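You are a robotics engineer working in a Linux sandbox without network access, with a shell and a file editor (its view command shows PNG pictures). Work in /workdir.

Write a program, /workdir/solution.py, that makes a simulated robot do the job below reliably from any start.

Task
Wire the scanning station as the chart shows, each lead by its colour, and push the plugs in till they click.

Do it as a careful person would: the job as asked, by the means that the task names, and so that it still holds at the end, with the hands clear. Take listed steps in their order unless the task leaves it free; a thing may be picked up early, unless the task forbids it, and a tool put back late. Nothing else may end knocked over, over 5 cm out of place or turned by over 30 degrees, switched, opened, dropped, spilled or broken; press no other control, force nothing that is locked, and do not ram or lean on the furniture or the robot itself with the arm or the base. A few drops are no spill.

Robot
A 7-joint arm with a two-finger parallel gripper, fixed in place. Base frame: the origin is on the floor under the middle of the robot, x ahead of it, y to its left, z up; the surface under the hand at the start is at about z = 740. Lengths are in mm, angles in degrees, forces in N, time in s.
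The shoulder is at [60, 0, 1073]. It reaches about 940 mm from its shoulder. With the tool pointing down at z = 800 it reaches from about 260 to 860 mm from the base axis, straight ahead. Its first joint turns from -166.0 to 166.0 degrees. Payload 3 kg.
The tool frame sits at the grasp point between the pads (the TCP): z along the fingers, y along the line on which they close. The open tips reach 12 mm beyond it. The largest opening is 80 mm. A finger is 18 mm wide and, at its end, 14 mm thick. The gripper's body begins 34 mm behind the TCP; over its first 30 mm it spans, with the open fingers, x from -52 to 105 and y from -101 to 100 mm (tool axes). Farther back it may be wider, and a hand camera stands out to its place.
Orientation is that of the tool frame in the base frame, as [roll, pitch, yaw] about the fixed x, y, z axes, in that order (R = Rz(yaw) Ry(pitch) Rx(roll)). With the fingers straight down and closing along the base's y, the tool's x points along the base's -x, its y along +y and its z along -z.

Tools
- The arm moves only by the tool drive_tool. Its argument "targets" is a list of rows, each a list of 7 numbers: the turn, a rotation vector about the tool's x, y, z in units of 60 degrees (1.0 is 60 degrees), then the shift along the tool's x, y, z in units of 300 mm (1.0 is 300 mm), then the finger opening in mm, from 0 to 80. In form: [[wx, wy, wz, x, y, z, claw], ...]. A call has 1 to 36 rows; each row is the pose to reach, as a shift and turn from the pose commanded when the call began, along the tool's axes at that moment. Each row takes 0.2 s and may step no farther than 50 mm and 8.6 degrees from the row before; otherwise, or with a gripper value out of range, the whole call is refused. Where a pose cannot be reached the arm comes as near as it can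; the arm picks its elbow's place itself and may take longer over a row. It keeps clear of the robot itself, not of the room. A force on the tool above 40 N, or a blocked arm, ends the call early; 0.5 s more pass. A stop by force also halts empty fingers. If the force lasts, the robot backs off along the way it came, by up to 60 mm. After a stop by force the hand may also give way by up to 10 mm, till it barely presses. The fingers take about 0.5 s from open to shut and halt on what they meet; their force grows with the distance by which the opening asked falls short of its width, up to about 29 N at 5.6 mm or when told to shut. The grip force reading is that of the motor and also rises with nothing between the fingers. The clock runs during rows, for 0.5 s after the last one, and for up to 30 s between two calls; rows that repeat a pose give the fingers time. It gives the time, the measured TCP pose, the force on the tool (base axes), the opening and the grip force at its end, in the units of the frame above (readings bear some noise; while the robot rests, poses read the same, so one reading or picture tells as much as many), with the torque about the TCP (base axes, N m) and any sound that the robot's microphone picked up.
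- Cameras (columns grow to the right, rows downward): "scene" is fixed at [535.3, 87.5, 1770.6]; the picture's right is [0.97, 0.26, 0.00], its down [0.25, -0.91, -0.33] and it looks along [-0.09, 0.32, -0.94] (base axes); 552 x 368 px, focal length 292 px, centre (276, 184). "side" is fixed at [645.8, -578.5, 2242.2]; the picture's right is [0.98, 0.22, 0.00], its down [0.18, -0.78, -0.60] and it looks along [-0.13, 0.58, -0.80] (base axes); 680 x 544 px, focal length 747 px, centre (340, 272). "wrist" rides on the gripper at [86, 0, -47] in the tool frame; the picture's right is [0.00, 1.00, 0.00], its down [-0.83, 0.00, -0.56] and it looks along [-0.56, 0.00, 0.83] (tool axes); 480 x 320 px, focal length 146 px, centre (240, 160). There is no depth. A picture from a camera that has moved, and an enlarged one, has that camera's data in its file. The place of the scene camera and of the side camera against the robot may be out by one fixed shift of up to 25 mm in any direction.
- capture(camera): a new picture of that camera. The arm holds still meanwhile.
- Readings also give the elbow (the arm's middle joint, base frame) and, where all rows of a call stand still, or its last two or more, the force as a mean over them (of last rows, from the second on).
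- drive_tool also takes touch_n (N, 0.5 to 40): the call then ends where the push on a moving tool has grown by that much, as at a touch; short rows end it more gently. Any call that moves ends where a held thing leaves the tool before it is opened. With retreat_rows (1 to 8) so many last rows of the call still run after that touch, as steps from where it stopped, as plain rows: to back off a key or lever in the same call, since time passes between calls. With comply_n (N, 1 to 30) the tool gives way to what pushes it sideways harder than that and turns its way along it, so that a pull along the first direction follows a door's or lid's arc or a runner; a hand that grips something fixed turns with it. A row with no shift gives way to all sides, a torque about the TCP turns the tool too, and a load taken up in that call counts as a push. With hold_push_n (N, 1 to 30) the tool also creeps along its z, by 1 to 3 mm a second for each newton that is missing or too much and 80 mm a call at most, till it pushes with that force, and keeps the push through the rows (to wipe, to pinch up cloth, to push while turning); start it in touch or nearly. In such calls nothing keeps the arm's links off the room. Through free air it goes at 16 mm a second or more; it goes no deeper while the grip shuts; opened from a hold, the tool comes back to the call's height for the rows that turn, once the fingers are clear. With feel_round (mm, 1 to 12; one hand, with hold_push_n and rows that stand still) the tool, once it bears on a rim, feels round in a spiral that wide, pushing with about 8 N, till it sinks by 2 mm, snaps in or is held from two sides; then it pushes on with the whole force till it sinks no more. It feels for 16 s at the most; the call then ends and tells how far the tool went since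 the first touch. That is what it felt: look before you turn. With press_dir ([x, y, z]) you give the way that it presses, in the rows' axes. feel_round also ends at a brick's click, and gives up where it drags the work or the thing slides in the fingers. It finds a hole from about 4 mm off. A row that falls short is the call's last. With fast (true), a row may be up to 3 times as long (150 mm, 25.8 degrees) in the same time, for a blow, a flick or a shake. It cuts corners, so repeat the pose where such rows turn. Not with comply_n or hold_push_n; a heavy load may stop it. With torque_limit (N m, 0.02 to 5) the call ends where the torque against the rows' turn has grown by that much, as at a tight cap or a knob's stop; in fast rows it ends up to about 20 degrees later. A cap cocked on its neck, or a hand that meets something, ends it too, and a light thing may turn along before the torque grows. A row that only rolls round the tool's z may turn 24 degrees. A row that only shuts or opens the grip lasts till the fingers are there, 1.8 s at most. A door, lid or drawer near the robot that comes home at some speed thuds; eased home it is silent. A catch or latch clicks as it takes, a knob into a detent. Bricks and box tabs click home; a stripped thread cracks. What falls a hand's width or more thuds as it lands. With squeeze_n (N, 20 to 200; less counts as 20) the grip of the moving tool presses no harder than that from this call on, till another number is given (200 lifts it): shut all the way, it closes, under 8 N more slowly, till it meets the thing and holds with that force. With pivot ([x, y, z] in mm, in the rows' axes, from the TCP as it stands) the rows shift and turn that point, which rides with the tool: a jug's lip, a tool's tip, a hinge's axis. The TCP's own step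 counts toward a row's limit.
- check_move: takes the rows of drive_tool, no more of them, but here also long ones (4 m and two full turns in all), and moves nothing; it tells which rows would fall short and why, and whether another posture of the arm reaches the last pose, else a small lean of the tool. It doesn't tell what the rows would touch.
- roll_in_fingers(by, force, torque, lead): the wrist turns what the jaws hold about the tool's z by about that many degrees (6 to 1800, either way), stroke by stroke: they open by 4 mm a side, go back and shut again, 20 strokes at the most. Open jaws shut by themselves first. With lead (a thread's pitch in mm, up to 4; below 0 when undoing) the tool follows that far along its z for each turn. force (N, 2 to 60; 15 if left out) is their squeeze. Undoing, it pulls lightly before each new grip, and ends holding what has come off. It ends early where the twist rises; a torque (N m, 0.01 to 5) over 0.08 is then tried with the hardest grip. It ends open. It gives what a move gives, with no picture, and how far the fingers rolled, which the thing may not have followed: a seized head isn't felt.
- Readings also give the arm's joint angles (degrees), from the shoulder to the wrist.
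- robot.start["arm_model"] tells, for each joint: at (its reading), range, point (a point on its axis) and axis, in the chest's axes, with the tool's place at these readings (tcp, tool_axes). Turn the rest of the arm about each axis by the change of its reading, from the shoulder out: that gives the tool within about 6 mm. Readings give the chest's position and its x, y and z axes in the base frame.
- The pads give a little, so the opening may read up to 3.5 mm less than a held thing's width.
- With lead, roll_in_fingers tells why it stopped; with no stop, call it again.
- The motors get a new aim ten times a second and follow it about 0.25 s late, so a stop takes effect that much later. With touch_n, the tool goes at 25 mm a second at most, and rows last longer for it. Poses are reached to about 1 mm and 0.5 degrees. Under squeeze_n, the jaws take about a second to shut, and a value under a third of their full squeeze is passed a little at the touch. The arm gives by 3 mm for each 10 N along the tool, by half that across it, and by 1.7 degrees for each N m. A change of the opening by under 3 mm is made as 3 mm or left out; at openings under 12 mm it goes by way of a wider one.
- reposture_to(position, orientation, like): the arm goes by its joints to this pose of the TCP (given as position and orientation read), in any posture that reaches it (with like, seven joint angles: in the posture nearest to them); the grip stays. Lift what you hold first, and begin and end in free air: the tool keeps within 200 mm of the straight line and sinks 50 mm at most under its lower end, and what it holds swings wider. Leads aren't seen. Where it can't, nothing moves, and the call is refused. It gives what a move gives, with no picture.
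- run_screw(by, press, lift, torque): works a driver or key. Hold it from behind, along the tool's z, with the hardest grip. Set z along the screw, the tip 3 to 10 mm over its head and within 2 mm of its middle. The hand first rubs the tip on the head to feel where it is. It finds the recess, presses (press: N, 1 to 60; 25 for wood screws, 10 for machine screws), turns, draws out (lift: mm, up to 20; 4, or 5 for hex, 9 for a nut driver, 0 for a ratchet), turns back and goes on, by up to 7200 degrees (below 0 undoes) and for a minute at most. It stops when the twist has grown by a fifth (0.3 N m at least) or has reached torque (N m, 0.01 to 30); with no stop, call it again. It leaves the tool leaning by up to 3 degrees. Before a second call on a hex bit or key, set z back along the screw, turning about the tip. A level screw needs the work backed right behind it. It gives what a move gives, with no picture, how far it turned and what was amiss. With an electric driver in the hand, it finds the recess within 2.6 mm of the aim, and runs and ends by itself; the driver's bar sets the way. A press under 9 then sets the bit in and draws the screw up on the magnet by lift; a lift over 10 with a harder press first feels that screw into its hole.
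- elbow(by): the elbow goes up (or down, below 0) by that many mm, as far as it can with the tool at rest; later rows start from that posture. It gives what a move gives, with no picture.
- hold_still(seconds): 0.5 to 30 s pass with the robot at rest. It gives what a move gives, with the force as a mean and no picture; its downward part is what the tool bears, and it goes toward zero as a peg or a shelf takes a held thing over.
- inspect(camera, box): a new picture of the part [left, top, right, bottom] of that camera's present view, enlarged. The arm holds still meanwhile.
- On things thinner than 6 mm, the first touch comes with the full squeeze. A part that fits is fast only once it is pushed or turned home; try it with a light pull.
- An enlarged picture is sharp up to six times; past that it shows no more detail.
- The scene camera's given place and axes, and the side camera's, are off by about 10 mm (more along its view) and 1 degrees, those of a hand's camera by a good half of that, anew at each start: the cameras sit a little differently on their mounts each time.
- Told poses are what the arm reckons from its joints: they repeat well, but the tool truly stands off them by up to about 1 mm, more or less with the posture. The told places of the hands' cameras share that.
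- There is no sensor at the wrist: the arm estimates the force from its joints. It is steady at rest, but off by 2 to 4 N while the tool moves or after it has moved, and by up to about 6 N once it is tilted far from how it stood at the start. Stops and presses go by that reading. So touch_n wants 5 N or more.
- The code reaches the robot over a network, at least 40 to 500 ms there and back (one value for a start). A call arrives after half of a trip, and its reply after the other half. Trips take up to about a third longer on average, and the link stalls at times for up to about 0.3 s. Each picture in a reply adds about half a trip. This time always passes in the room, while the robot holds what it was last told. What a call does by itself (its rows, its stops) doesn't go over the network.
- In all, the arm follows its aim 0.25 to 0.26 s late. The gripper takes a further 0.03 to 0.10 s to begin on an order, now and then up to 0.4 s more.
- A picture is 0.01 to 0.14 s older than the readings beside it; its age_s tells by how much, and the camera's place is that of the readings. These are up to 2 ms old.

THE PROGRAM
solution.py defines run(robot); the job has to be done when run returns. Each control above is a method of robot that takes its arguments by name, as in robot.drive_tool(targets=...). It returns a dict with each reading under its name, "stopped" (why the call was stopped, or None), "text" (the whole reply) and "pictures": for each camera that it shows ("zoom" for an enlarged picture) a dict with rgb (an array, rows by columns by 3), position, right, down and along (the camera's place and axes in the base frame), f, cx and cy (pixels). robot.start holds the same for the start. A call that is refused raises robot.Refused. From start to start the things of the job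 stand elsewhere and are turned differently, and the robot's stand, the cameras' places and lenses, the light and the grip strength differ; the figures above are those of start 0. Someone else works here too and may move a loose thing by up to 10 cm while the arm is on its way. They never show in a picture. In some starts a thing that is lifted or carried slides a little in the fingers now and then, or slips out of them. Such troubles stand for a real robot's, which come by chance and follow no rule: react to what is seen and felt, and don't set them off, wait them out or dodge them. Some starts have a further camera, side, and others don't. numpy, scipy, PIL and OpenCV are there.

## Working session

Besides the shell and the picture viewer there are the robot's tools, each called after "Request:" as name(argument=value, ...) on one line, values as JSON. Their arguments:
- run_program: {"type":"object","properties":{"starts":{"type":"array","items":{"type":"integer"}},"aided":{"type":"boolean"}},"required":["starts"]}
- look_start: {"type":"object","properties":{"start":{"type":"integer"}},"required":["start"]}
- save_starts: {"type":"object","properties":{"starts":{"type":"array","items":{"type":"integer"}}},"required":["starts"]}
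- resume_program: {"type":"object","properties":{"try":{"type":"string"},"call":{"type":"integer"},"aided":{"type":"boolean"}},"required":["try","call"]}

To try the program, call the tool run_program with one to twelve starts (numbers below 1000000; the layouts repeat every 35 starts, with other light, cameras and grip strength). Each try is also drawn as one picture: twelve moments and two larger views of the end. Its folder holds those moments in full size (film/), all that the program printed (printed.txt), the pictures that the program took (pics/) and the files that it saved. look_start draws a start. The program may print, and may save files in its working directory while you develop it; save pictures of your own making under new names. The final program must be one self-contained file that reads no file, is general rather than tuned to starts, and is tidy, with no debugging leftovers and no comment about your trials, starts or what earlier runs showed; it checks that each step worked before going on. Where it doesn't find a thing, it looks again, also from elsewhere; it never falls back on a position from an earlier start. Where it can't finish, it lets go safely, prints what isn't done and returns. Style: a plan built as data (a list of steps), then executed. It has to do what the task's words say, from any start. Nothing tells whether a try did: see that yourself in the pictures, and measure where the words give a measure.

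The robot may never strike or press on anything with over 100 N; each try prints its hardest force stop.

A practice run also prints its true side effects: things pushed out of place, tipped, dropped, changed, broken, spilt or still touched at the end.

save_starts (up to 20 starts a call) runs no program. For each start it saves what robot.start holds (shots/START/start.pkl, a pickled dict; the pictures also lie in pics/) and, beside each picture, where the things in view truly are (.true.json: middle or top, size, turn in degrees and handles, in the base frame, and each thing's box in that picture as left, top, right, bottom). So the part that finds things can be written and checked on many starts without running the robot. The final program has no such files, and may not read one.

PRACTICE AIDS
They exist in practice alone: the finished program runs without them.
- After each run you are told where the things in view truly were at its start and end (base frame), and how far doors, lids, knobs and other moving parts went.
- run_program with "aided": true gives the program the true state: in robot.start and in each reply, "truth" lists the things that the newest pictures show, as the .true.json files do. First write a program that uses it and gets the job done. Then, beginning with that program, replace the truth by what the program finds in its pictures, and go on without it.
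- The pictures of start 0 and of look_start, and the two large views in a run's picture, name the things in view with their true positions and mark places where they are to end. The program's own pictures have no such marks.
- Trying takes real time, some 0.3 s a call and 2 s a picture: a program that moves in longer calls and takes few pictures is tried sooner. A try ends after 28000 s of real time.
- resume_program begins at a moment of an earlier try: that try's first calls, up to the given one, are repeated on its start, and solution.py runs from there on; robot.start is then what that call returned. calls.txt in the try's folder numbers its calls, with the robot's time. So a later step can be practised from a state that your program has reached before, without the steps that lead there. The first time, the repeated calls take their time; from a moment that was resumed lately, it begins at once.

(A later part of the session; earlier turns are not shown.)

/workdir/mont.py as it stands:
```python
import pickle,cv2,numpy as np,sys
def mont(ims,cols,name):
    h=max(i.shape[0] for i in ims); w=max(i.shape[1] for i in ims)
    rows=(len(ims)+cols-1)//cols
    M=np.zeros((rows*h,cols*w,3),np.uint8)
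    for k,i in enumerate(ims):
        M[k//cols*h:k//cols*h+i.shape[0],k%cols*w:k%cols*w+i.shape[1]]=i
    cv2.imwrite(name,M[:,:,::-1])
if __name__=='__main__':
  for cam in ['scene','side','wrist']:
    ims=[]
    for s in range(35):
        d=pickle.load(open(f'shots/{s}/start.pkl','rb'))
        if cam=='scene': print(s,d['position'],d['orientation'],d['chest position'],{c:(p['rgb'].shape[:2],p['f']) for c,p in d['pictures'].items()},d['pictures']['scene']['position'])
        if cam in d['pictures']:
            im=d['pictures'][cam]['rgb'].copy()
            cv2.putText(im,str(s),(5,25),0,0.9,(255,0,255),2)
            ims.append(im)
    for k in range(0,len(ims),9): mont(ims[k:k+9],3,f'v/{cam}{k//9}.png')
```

View /workdir/v/s.png

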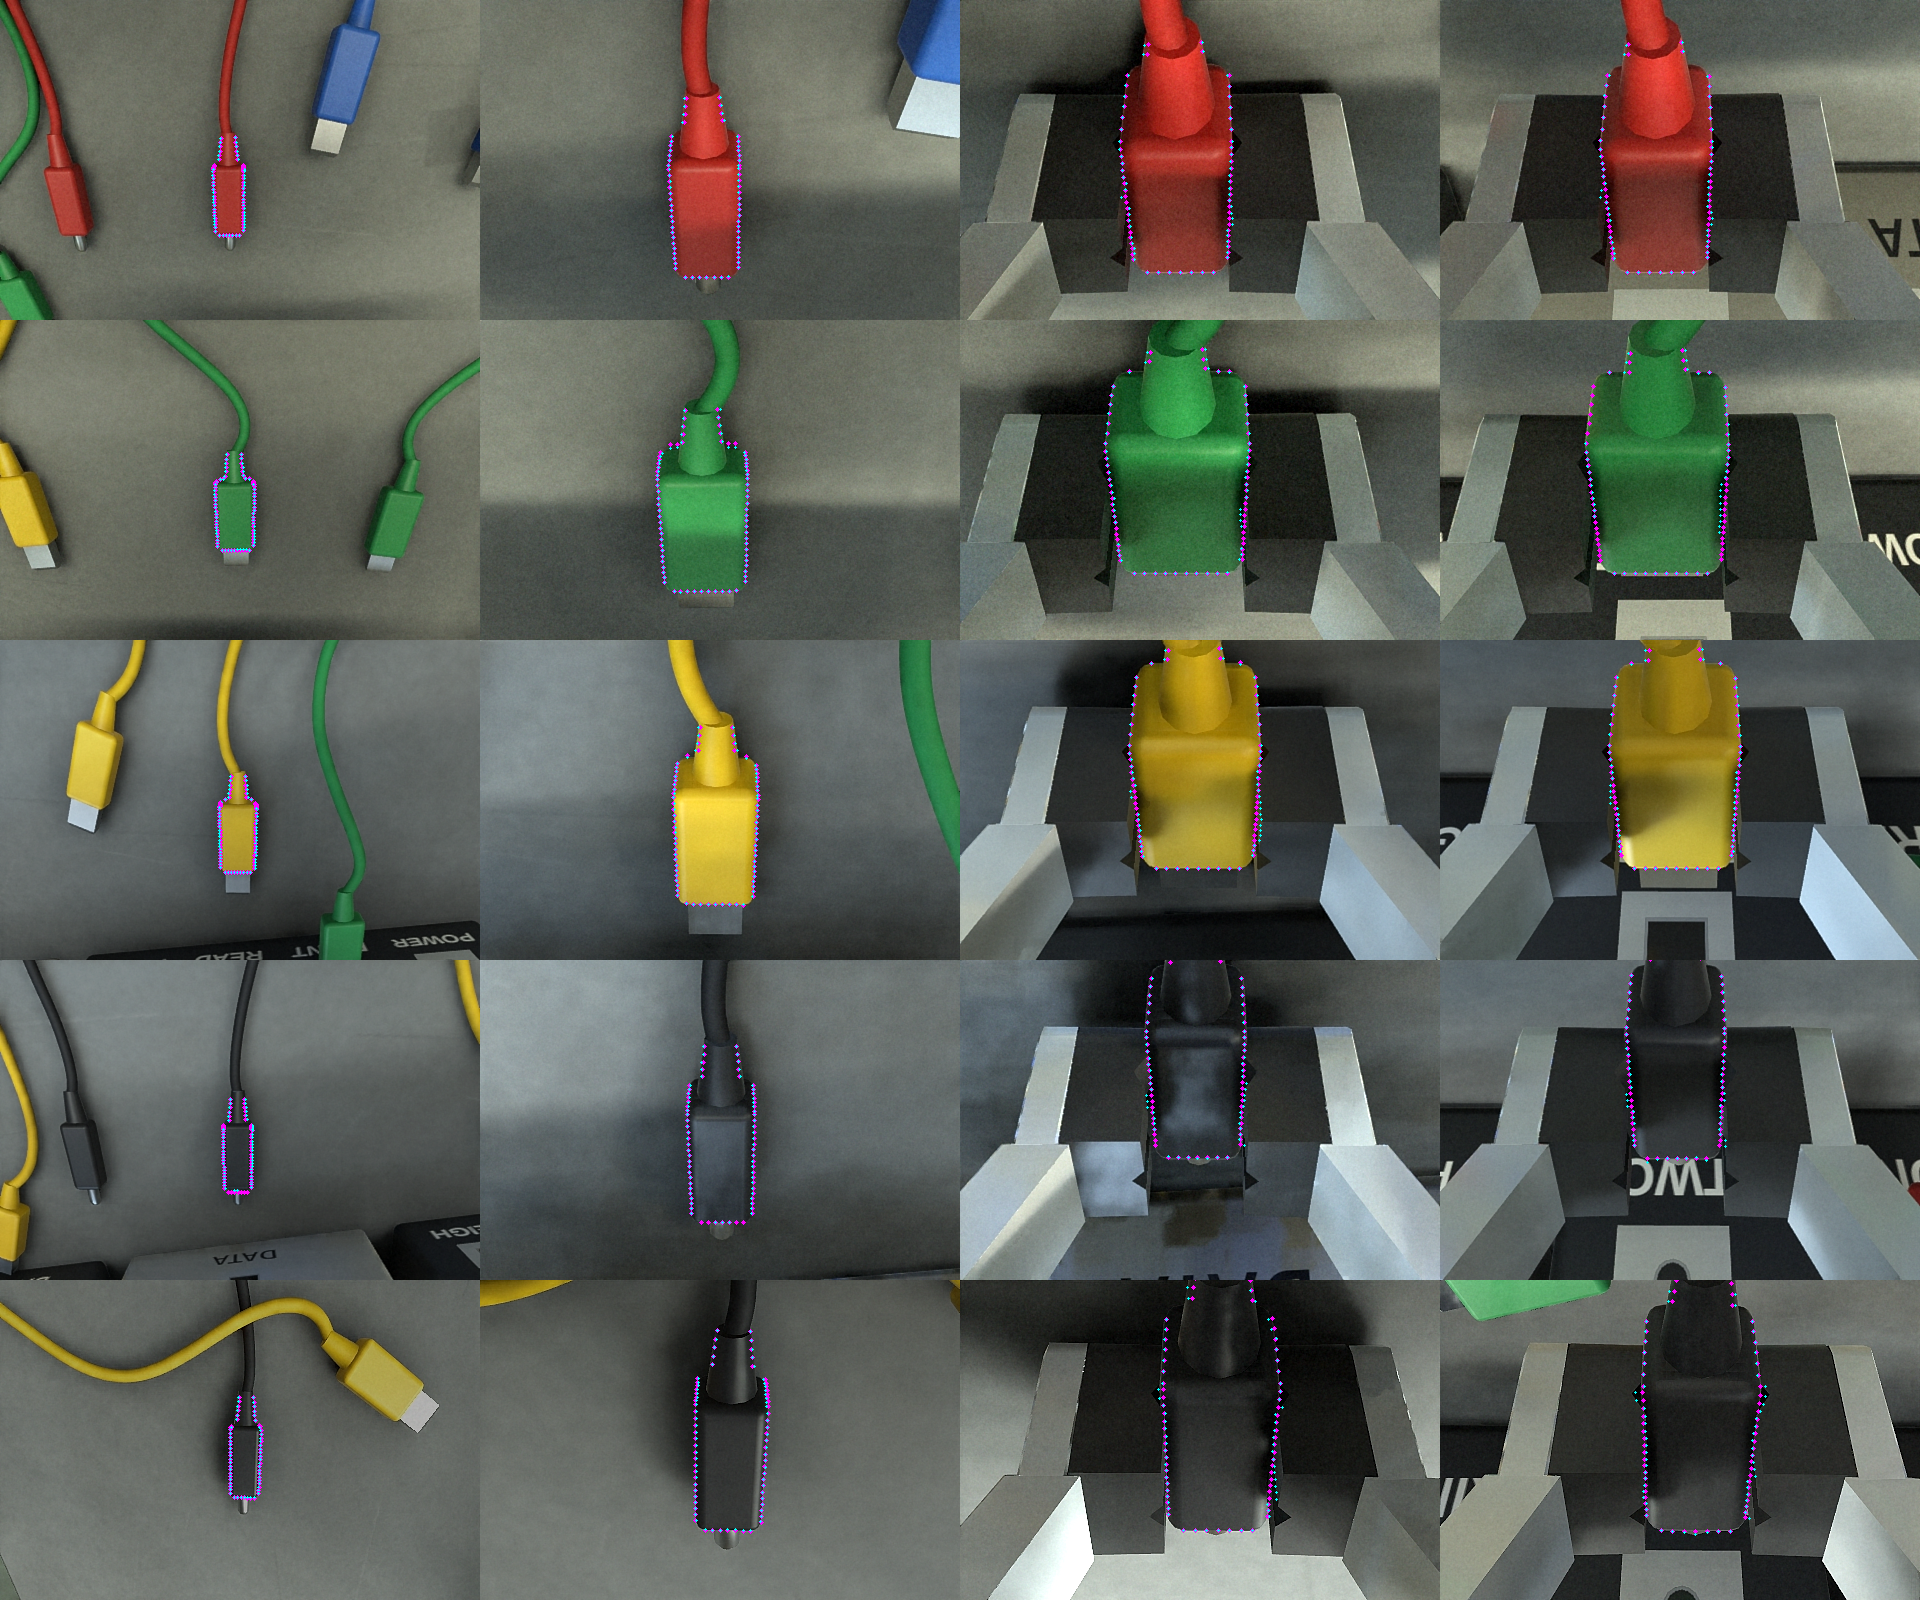

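```bash
cd /workdir; ls; cat base.py; cat st.py
```

```text
O.dat
base.py
e1.py
e2.py
geo.py
m1.py
m2.py
m3.py
m4.py
mont.py
pics
pv.py
runs
shots
show.py
solution.py
st.py
start0
t1.py
v
import pickle, math
import numpy as np, cv2
from scipy.spatial.transform import Rotation as Rot
UP=np.array([0,0,1.])
def rot_of(r): return Rot.from_euler('xyz', r['orientation'], degrees=True).as_matrix()
def hv(h): return np.array([math.cos(math.radians(h)),math.sin(math.radians(h)),0])
def tool_rot(heading, lean=0.0, roll=0.0):
    R=np.column_stack([-hv(heading),hv(heading+90),-UP])
    return R@Rot.from_euler('y',-lean,degrees=True).as_matrix()@Rot.from_euler('x',roll,degrees=True).as_matrix()
class Arm:
    def __init__(s,robot):
        s.r=robot; s.last=robot.start; s.gap=min(80.0,robot.start['finger_gap']); s.cp=s.p; s.cR=s.R
    @property
    def p(s): return np.array(s.last['position'],float)
    @property
    def R(s): return rot_of(s.last)
    def go(s,p=None,R=None,gap=None,step=45,turn=8,hold=0,**kw):
        p=s.cp if p is None else np.asarray(p,float); R=s.cR if R is None else R
        if gap is not None: s.gap=gap
        d=s.cR.T@(p-s.cp); w=Rot.from_matrix(s.cR.T@R).as_rotvec(degrees=True)
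        n=max(1,math.ceil(np.linalg.norm(d)/step),math.ceil(np.linalg.norm(w)/turn))
        rows=[[*map(float,w*k/n/60),*map(float,d*k/n/300),float(s.gap)] for k in range(1,n+1)]
        s.last=s.r.drive_tool(targets=rows+rows[-1:]*hold,**kw)
        if s.last['stopped']: s.cp,s.cR=s.p,s.R
        else: s.cp,s.cR=p,R
        return s.last
    def cap(s,cam='wrist',box=None,name=None):
        if box is None: r=s.r.capture(camera=cam); p=r['pictures'][cam]
        else: r=s.r.inspect(camera=cam,box=[int(b) for b in box]); p=r['pictures']['zoom']
        s.truth=r.get('truth')
        if name: pickle.dump((p,{k:v for k,v in s.last.items() if k!='pictures'},r.get('truth')),open(name+'.pkl','wb'))
        return p
def project(p,X):
    d=np.asarray(X,float)-p['position']; z=d@p['along']
    return np.stack([p['cx']+p['f']*(d@p['right'])/z,p['cy']+p['f']*(d@p['down'])/z],-1)
CAM_P=np.array([86.7,-0.3,-47.4]); 
def cam_now(a):
    R=a.R; c,s=0.8265,0.5628
    return dict(position=a.p+R@CAM_P,right=R[:,1],down=R@[-c,0,-s],along=R@[-s,0,c],f=145.6,cx=240,cy=160)
def zoom_at(a,X,w=81,name=None):
    u,v=project(cam_now(a),X); h=w*2//3
    u=int(np.clip(u-w/2,0,480-w)); v=int(np.clip(v-h/2,0,320-h))
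    return a.cap(box=[u,v,u+w,v+h],name=name)
S0=np.array([[239.9,714.2,782.8],[285.2,667.4,783],[347.2,604.5,783],[385.3,566.7,783],[438.9,514.3,782.8],[476,477.7,782.8],[512.4,440.7,782.8],[549.4,403.9,782.8],[628.1,324.3,782.9],[715.5,238,782.9]])
H0=45.0
TIP={'red':10,'black':10,'green':9,'yellow':13,'blue':13}
def extra(r):
    return {k:v for k,v in r.items() if k not in ('text','clock','position','orientation','wrist_force','wrist_torque','finger_gap','grasp_force','joint angles','elbow',"joints allow a turn about the tool's z of",'chest position','chest axes','truth','pictures') and v}
from base import *
from scipy.optimize import least_squares
from scipy import ndimage as ndi
BENCH=740.0; SOCKET_Z=BENCH+42
ALONG=np.array([334.2,269.1,180.7,127.1,52.1,0,-51.9,-104.1,-216.1,-339])
DARK=[2,3,4,5,6,7,9]
def sample(pic,img,P,border=0.0):
    d=P-pic['position']; z=d@pic['along']; z=np.where(z>5,z,1e-6)
    u=np.clip(pic['cx']-.5+pic['f']*(d@pic['right'])/z,-1e4,1e4).astype(np.float32); v=np.clip(pic['cy']-.5+pic['f']*(d@pic['down'])/z,-1e4,1e4).astype(np.float32)
    return cv2.remap(img,u,v,cv2.INTER_LINEAR,borderMode=cv2.BORDER_CONSTANT,borderValue=(border,)*4)
def find_row(pic):
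    g=np.log(pic['rgb'].astype(np.float32).min(2)+12)
    res=3.0; span=np.arange(-660,661,res); c=pic['position']
    fwd=pic['along']+pic['down']; h0=math.degrees(math.atan2(fwd[1],fwd[0]))
    best=(0,None,None)
    for h in np.arange(h0-60,h0+61,1.0):
        f,l=hv(h),hv(h+90); ahead=np.arange(90,600,res)
        P=c*[1,1,0]+ahead[:,None,None]*f+span[None,:,None]*l
        at=lambda dz:sample(pic,g,P+UP*(SOCKET_Z+dz),np.nan)
        mid=at(0); sh=lambda a,n:np.roll(a,n,1)
        light=(sh(mid,3)+sh(mid,-3)+at(7.5)+at(-7.5))/4
        dark=np.maximum(np.maximum(sh(mid,7),sh(mid,-7)),at(17))
        r=np.nan_to_num(np.clip(np.minimum(light-dark,3*(light-mid)),0,.5))*2
        r=cv2.dilate(r,np.ones((3,3)))+r*.2
        tot=sum(sh(r,-int(round(ALONG[i]/res))) for i in DARK)/1.2
        y,x=np.unravel_index(tot.argmax(),tot.shape)
        if tot[y,x]>best[0]: best=(float(tot[y,x]),P[y,x]+UP*SOCKET_Z,h)
    return best
HOLE={'round':(6.6,6.6),'flat':(13.4,5.8),'sq':(13.1,9.0)}
KINDS=['flat','round','round','round','round','flat','sq','sq','sq','sq']
def template(kind,res,dark):
    W,H=(32,28) if dark else (23,19)
    ss=4
    a=(np.arange(int(W/res)*ss)+.5)/ss*res-int(W/res)*res/2; b=(np.arange(int(H/res)*ss)+.5)/ss*res-int(H/res)*res/2
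    A,B=np.meshgrid(a,b); w,h=HOLE[kind]
    d=np.hypot(A,B)-w/2 if kind=='round' else np.maximum(abs(A)-w/2,abs(B)-h/2)
    T=np.where(d<0,.25,np.where(d<.7,.75,1.0)); T[(abs(A)>13)|(abs(B)>11)]=.2
    return cv2.resize(T.astype(np.float32),None,fx=1/ss,fy=1/ss,interpolation=cv2.INTER_AREA)
def match_socket(p,X,l,i,rng=14,res=.25):
    T=template(KINDS[i],res,i in DARK); n=int(rng/res); H,W=T.shape[0]+2*n,T.shape[1]+2*n
    a=(np.arange(W)-(W-1)/2)*res; b=(np.arange(H)-(H-1)/2)*res
    P=X+a[None,:,None]*l+b[:,None,None]*UP
    I=sample(p,p['rgb'].astype(np.float32).mean(2),P)
    C=cv2.matchTemplate(I,T,cv2.TM_CCOEFF_NORMED); y,x=np.unravel_index(C.argmax(),C.shape)
    if min(x,y)<1 or max(x,y)>=2*n: return None,0
    sub=lambda m,c,q:(m-q)/(2*(m-2*c+q))
    Y=X+(x+sub(*C[y,x-1:x+2])-n)*res*l+(y+sub(*C[y-1:y+2,x])-n)*res*UP
    return Y,float(C.max())
def fix(p,c):
    A=np.column_stack([p['right'],p['down'],p['along']]); B=A@Rot.from_rotvec(c[3:6],degrees=True).as_matrix()
    return dict(p,position=p['position']+A@c[:3],right=B[:,0],down=B[:,1],along=B[:,2])
def zoom_on(a,pts,name=None,pad=6):
    uv=project(cam_now(a),pts); lo=uv.min(0)-pad; hi=uv.max(0)+pad
    w=int(min(480,max(81,hi[0]-lo[0],(hi[1]-lo[1])*1.5))//3*3); h=w*2//3; c=(lo+hi)/2
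    u=int(np.clip(c[0]-w/2,0,480-w)); v=int(np.clip(c[1]-h/2,0,320-h))
    return a.cap(box=[u,v,u+w,v+h],name=name)
def locate(a):
    sc,o,h=find_row(a.r.start['pictures']['wrist'])
    az=math.degrees(math.atan2(o[1],o[0])) if sc>4.5 else 0
    for da in [0,45,-45,90]:
        a.go(hv(az+da)*470+UP*1000,tool_rot(az+da))
        sc,o,h=find_row(a.cap(name='row'))
        print('row',az+da,round(sc,1),o.round(),round(h,1))
        if sc>5.5: break
    f,l=hv(h),hv(h+90)
    views=[]
    for k,(s,dh,d,z,le,ids) in enumerate([(-26,0,130,950,0,[4,5,6,7]),(-26,35,100,900,0,[4,5,6,7]),(-26,0,70,880,0,[4,5,6,7]),(-26,-35,100,900,0,[4,5,6,7]),(-26,0,80,850,22,[4,5,6,7]),
        (-270,0,90,890,0,[8,9]),(-160,0,90,890,0,[6,7,8,9]),(150,0,90,890,0,[1,2,3,4]),(270,0,90,890,0,[0,1,2])]):
        t=(o+l*s-hv(h+dh)*d)*[1,1,0]+UP*z
        a.go(t,tool_rot(h+dh,le))
        pts=np.array([o+l*(ALONG[i]+e)+UP*e for i in ids for e in(-22,22)])
        views.append((zoom_on(a,pts,name=f'cal{k}'),ids))
    c=np.zeros(6); X=o+ALONG[:,None]*l
    for it in range(2):
        obs=[]
        for p,ids in views:
            for i in ids:
                Y,q=match_socket(fix(p,c),X[i],l,i,rng=18 if it==0 else 8)
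                if q>.85: obs.append((p,i,project(fix(p,c),Y)))
                else: print('rej',it,i,round(q,2))
        X0=X.copy()
        def res(v):
            r=[(v[6:]-X0.ravel())*.002,v[:6]*.002]
            for p,i,uv in obs:
                Y=v[6+3*i:9+3*i]; r.append((project(fix(p,v[:6]),Y)-uv)/p['f']*np.linalg.norm(Y-p['position']))
            return np.concatenate(r)
        s=least_squares(res,np.r_[c,X.ravel()],loss='soft_l1',f_scale=.3); c=s.x[:6]; X=s.x[6:].reshape(-1,3)
        l=np.linalg.svd(X[:,:2]-X[:,:2].mean(0))[2][0]; l=np.r_[l,0]; l*=np.sign(l@hv(h+90))
    h=math.degrees(math.atan2(l[1],l[0]))-90
    print('cal',c.round(2),'rms',s.fun[36:].std().round(2),'h',round(h,2),X[5].round(1))
    print('s',((X-X[5])@l).round(1)); print('d',((X-X[5])@hv(h)).round(1)); print('z',X[:,2].round(1))
    return c,X,h
```

```bash
cd /workdir; cat pv.py; cat t1.py; cat e2.py; cat show.py; ls runs; ls runs/009_start0 | head -30
```

```text
from st import *
SHAPE={'red':(13,13,10),'black':(13,13,10),'green':(17,12,9),'yellow':(16,14,13),'blue':(16,14,13)}
HUE={'red':28,'yellow':74,'green':172,'blue':252}
PAR=dict(half=15.0,r=1.6,c0=4.0,c1=2.8,cl=12.0)
def opponent(rgb,white):
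    x=rgb.astype(np.float32)*white
    return x[...,0]-x[...,1],(x[...,0]+x[...,1]-2*x[...,2])/np.float32(3**.5),x.sum(-1)
def tint(rgb,white,colour):
    a,b,s=opponent(rgb,white); h=math.radians(HUE[colour])
    on=a*math.cos(h)+b*math.sin(h); off=abs(b*math.cos(h)-a*math.sin(h))
    return np.clip((on-2.2*np.maximum(off-.12*on,0))/(s+30)*8-.6,0,1).astype(np.float32),on.astype(np.float32)
def outline(colour,eye,par=PAR):
    w,h,_=SHAPE[colour]; r=par['r']; half=np.array([par['half'],w/2,h/2])-r
    pts,nor=[],[]
    for ax in range(3):
        i,j=[k for k in range(3) if k!=ax]
        for si in(-1,1):
            for sj in(-1,1):
                if (eye[i]*si>half[i]+r)==(eye[j]*sj>half[j]+r): continue
                for t in np.linspace(-1,1,int(half[ax]*1.4)+1)*(half[ax]-.4):
                    q=np.zeros(3); q[ax],q[i],q[j]=t,si*half[i],sj*half[j]
                    n=np.cross(np.eye(3)[ax],q-eye); n/=np.linalg.norm(n)
                    if n[i]*si*half[i]+n[j]*sj*half[j]<0: n=-n
                    pts.append(q+r*n); nor.append(n)
    nb=len(pts)
    for t in np.linspace(.15,.85,6):
        q=np.array([-par['half']-par['cl']*t,0,0]); n=np.cross([1,0,0],q-eye); n/=np.linalg.norm(n)
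        for sg in(-1,1): pts.append(q+sg*n*(par['c0']+(par['c1']-par['c0'])*t)); nor.append(sg*n)
    pts,nor=np.array(pts),np.array(nor)
    out=pts+nor*.8; d=out-eye
    # rays just outside the outline must miss the body, the boot and the cord
    with np.errstate(divide='ignore',invalid='ignore'):
        lo,hi=(-(half+r*.7)-eye)/d,((half+r*.7)-eye)/d
        body=np.minimum(lo,hi).max(1)<np.maximum(lo,hi).min(1)
    axis=np.array([[-par['half']-x,0,0] for x in np.arange(1,22,2.)]); u=d/np.linalg.norm(d,axis=1)[:,None]
    miss=np.linalg.norm(np.cross(axis[None]-eye,u[:,None]),axis=2).min(1)
    keep=np.where(np.arange(len(pts))<nb,miss>par['c0']+.6,~body)
    return pts[keep],nor[keep]
def edge_maps(pic,white,colour):
    rgb=cv2.GaussianBlur(pic['rgb'].astype(np.float32),(0,0),1.0)
    if colour=='black':
        other=np.max([tint(rgb,white,c)[0] for c in HUE],0)
        return np.dstack([-np.log(rgb.max(2)+10),other]).astype(np.float32)
    m,on=tint(rgb,white,colour)
    return np.dstack([on,m])
def find_edges(pic,maps,colour,R,p,reach,par=PAR):
    eye=R.T@(pic['position']-p); q,n=outline(colour,eye,par)
    step=.1; t=np.arange(-reach-.8,reach+.81,step)
    P=p+(q[:,None]+n[:,None]*t[None,:,None])@R.T
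    side=np.cross(n,q-eye); side/=np.linalg.norm(side,axis=1)[:,None]
    prof=np.mean([sample(pic,maps,P+(side*e)[:,None]@R.T,np.nan) for e in(-.5,0,.5)],0)
    mm=np.linalg.norm(eye)/pic['f']; sig=max(mm*.8,.12)/step
    fall=-ndi.gaussian_filter1d(np.nan_to_num(prof[...,0]),sig,axis=1,order=1,mode='nearest')*sig*2.5
    k=7; m=np.nan_to_num(prof[...,1]); inner,outer=m[:,:-2*k],m[:,2*k:]; fall=fall[:,k:-k]; t=t[k:-k]
    if colour=='black': s=np.maximum(fall,-.4*fall)*(1-inner)/.3
    else: s=fall/(np.nan_to_num(prof[:,:-2*k,0]).clip(0)+8)*np.clip(inner-outer,0,1)/.45
    s[np.isnan(prof[:,k:-k,0])|np.isnan(prof[:,:-2*k,0])|np.isnan(prof[:,2*k:,0])]=0
    best=(s*(1-.4*(t/reach)**2)).argmax(1); rows=np.arange(len(q))
    return q,n,t[best],np.clip(s[rows,best],0,1)
def fit_plug(views,colour,R0,p0,sigma,reaches=(3,2,1.2,.8),par=PAR,start=None):
    """sigma: prior widths of shift (mm) and turn (deg) in the plug's frame"""
    x=np.zeros(6) if start is None else np.array(start,float); sigma=np.array(sigma,float)
    pose=lambda x:(R0@Rot.from_rotvec(x[3:],degrees=True).as_matrix(),p0+R0@x[:3])
    for reach in reaches:
        R,p=pose(x); J,e,w,dbg=[],[],[],[]
        for pic,maps in views:
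            q,n,off,s=find_edges(pic,maps,colour,R,p,reach,par)
            J.append(np.hstack([n,np.radians(np.cross(q,n))])); e.append(off); w.append(s); dbg.append((q,n,off,s))
        J,e,w=map(np.concatenate,(J,e,w)); dx=np.zeros(6)
        for scale in(reach/2,reach/3,.3,.25):
            ww=w/(1+((e-J@dx)/scale)**2)**2/.4**2
            A=J.T@(J*ww[:,None])+np.diag(sigma**-2)
            dx=np.linalg.solve(A,J.T@(ww*e)-x/sigma**2)
        x=x+dx
    res=e-J@dx
    quality=float(np.mean(w*(abs(res)<.45)))
    R,p=pose(x)
    return dict(R=R,p=p,x=x,q=quality,res=res,w=w,dbg=dbg,sd=np.sqrt(np.diag(np.linalg.inv(A))),J=J)
def plug_rot(heading): return np.column_stack([hv(heading),hv(heading+90),UP])
def draw(pic,colour,F,maps,sc=1.5):
    im=np.clip(pic['rgb']*(110/max(np.percentile(pic['rgb'],70),30)),0,255).astype(np.uint8); im=cv2.resize(im,None,fx=sc,fy=sc)
    q,n,off,s=find_edges(pic,maps,colour,F['R'],F['p'],.8)
    for a,b,c in zip(project(pic,F['p']+q@F['R'].T),project(pic,F['p']+(q+n*off[:,None])@F['R'].T),s):
        cv2.circle(im,tuple((a*sc).astype(int)),2,(255,0,255),-1)
        if c>.3: cv2.circle(im,tuple((b*sc).astype(int)),1,(0,255,255),-1)
    return im
from pv import *
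from mont import mont
import sys
L=lambda f:pickle.load(open(f,'rb'))
cols=['red','red','green','green','yellow','yellow','black','black','blue','blue']
ims=[]
for st in [0,2,8]:
    D=f'runs/009_start{st}/'; c,X,h=L(D+'cal.dat')
    rgb=L(D+'p1_sv.pkl')[0]['rgb'][60:200].reshape(-1,3); med=np.median(rgb,0); white=(med.mean()/med).astype(np.float32)
    for k in range(1,11):
        col=cols[k-1]; pics=[L(D+f'p{k}_{n}.pkl') for n in('top','near')]
        T=pics[1][1]; t=min([t for t in pics[1][2] if t['name']==col+' plug'],key=lambda t:np.hypot(*(np.array(t['centre'])-T['position'])[:2]))
        hd=t['yaw']+90; P=np.array(t['centre'])+hv(hd)*(t['size'][2]/2-SHAPE[col][2]-15); P[2]=740+SHAPE[col][1]/2
        V=[(fix(p[0],c),edge_maps(p[0],white,col)) for p in pics]
        F=fit_plug(V,col,plug_rot(hd),P,[10,10,5,5,8,15])
        # held
        g=L(D+f'p{k}_g.pkl'); out=f"{st} {k:2d} {col:6s} {F['x'].round(1)} q={F['q']:.2f}"
        Rg,pg=rot_of(g[1]),np.array(g[1]['position']); loc=Rg.T@(F['p']-pg)
        hs=[]
        for n in 'ghi':
            g=L(D+f'p{k}_{n}.pkl'); Rg,pg=rot_of(g[1]),np.array(g[1]['position']); v=(fix(g[0],c),edge_maps(g[0],white,col))
            H=fit_plug([v],col,Rg@np.diag([-1,1,-1.]),pg+Rg@(loc*[1,0,1]),[3,2,3,.7,4,.7],reaches=(2,1.5,1,.7)); hs.append((v,H))
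            out+=f" | {H['x'][[0,1,2,4]].round(1)} {H['q']:.2f}"
        print(out)
        if f'{st}_{k}' in sys.argv: ims+=[draw(p,col,F,m,1) for p,m in V]+[draw(v[0],col,H,v[1],1) for v,H in hs[:2]]
print(H['sd'])
if ims: mont(ims,4,'v/s.png')
def wrap(a): return (a+180)%360-180
def run(robot):
    a=Arm(robot); c,X,h=locate(a); f,l=hv(h),hv(h+90); R=tool_rot(h); o=X[5]*[1,1,0]
    pickle.dump((c,X,h),open('cal.dat','wb'))
    W=lambda s,d,z:o+l*s-f*d+UP*z
    sd=lambda P:((np.array(P)-o)@l,-(np.array(P)-o)@f)
    def plugs(col):
        out={}
        for cam in ['scene','side','wrist']:
            if cam=='side' and 'side' not in robot.start['pictures']: continue
            a.cap(cam)
            for t in a.truth:
                if t['name']==col+' plug': out[tuple(t['centre'])]=t
            if len(out)==2: break
        return [t for t in out.values() if not (sd(t['centre'])[1]<20 and t['centre'][2]>775)]
    k=0
    for col,socks in [('red',(1,2)),('green',(5,0)),('yellow',(6,9)),('black',(3,4)),('blue',(8,7))]:
      for n,si in enumerate(socks):
        k+=1
        ts=plugs(col)
        if not ts: print(col,'none'); continue
        ts.sort(key=lambda t:sd(t['centre'])[0]); t=ts[-1] if ALONG[si]>ALONG[socks[1-n]] else ts[0]
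        s0,d0=sd(t['centre'])
        a.go(W(s0,max(d0,120)-40,960),tool_rot(h,-20)); a.cap(name=f'p{k}_sv')
        hd=h+wrap(t['yaw']+90-h); P=np.array(t['centre'])+hv(hd)*((t['size'][2]/2-TIP[col])-15-2)
        print(f"{col}->{si} at s={s0:.0f} d={d0:.0f} z={t['centre'][2]} hd={hd-h:.0f} tilt={t['tilt']} ft={t['foot_top_z']}",end=' ')
        a.go([P[0],P[1],880]+hv(hd)*40,tool_rot(hd),gap=34)
        zoom_on(a,np.array([P+[x,y,0] for x in(-45,45) for y in(-45,45)]),name=f'p{k}_top')
        a.go([P[0],P[1],805])
        zoom_on(a,np.array([P+hv(hd)*x+hv(hd+90)*y for x in(-35,35) for y in(-35,35)]),name=f'p{k}_near')
        a.go([P[0],P[1],775])
        r=a.go([P[0],P[1],753.5],touch_n=8)
        r=a.go(gap=0,hold=2); print('grip',r['finger_gap'],round(a.p[2],1),end=' ')
        dz=a.p[2]-t['centre'][2] if t['centre'][2]>748 else a.p[2]-(740+t['size'][1]/2)
        zoom_at(a,a.p+hv(hd)*-3,w=102,name=f'p{k}_g')
        a.go(a.cp+UP*45,step=10)
        S=X[si]+UP*dz; reach=17+TIP[col]
        path=[W(ALONG[si],90,800)]
        if abs(ALONG[si]-s0)>330:
            sg=np.sign(ALONG[si]-s0); path=[W(s0+sg*80,170,805),W(ALONG[si]-sg*40,170,805)]+path
        for q in path:
            r=a.go(q,R,step=25,touch_n=12)
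            if r['stopped']: print('STOP',r['stopped'],r['wrist_force'],end=' ')
        zoom_at(a,a.p+f*-3,w=102,name=f'p{k}_h')
        a.go(S-f*(reach+4),R,step=25); a.go(hold=1)
        zoom_at(a,a.p+f*-3,w=102,name=f'p{k}_i')
        r=a.go(S-f*(reach-TIP[col]-12),R,step=2,touch_n=24); e=a.p-(S-f*reach); F=np.array(r['wrist_force'])
        print('push',np.round([e@f-TIP[col],e@l,e[2]],1),np.round([F@f,F@l,F[2]],1),r.get('heard'),r['stopped'])
        a.go(gap=28,hold=2)
        a.go(a.cp+UP*90-f*10)
    a.go(W(0,200,1000))
import sys,pickle,cv2,numpy as np
from mont import mont
# show.py cols scale files...
cols=int(sys.argv[1]); sc=float(sys.argv[2]); ims=[]
for f in sys.argv[3:]:
    if f.endswith('.pkl'): im=pickle.load(open(f,'rb'))[0]['rgb']
    else: im=cv2.imread(f)[:,:,::-1]
    im=cv2.resize(im,None,fx=sc,fy=sc,interpolation=cv2.INTER_CUBIC if sc>1 else cv2.INTER_AREA).copy()
    cv2.putText(im,f.split('/')[-1][:-4],(5,15),0,0.5,(255,0,255),1)
    ims.append(im)
mont(ims,cols,'v/s.png')
002_start1
004_start0
005_start0
006_start0
007_start0
008_start0
009_start0
009_start2
009_start8
010_start0
cal.dat
cal0.pkl
cal1.pkl
cal2.pkl
cal3.pkl
cal4.pkl
cal5.pkl
cal6.pkl
cal7.pkl
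cal8.pkl
calls.txt
film
film.png
p10_g.pkl
p10_h.pkl
p10_i.pkl
p10_near.pkl
p10_sv.pkl
p10_top.pkl
p1_g.pkl
p1_h.pkl
p1_i.pkl
p1_near.pkl
p1_sv.pkl
p1_top.pkl
p2_g.pkl
p2_h.pkl
p2_i.pkl
p2_near.pkl
p2_sv.pkl
```

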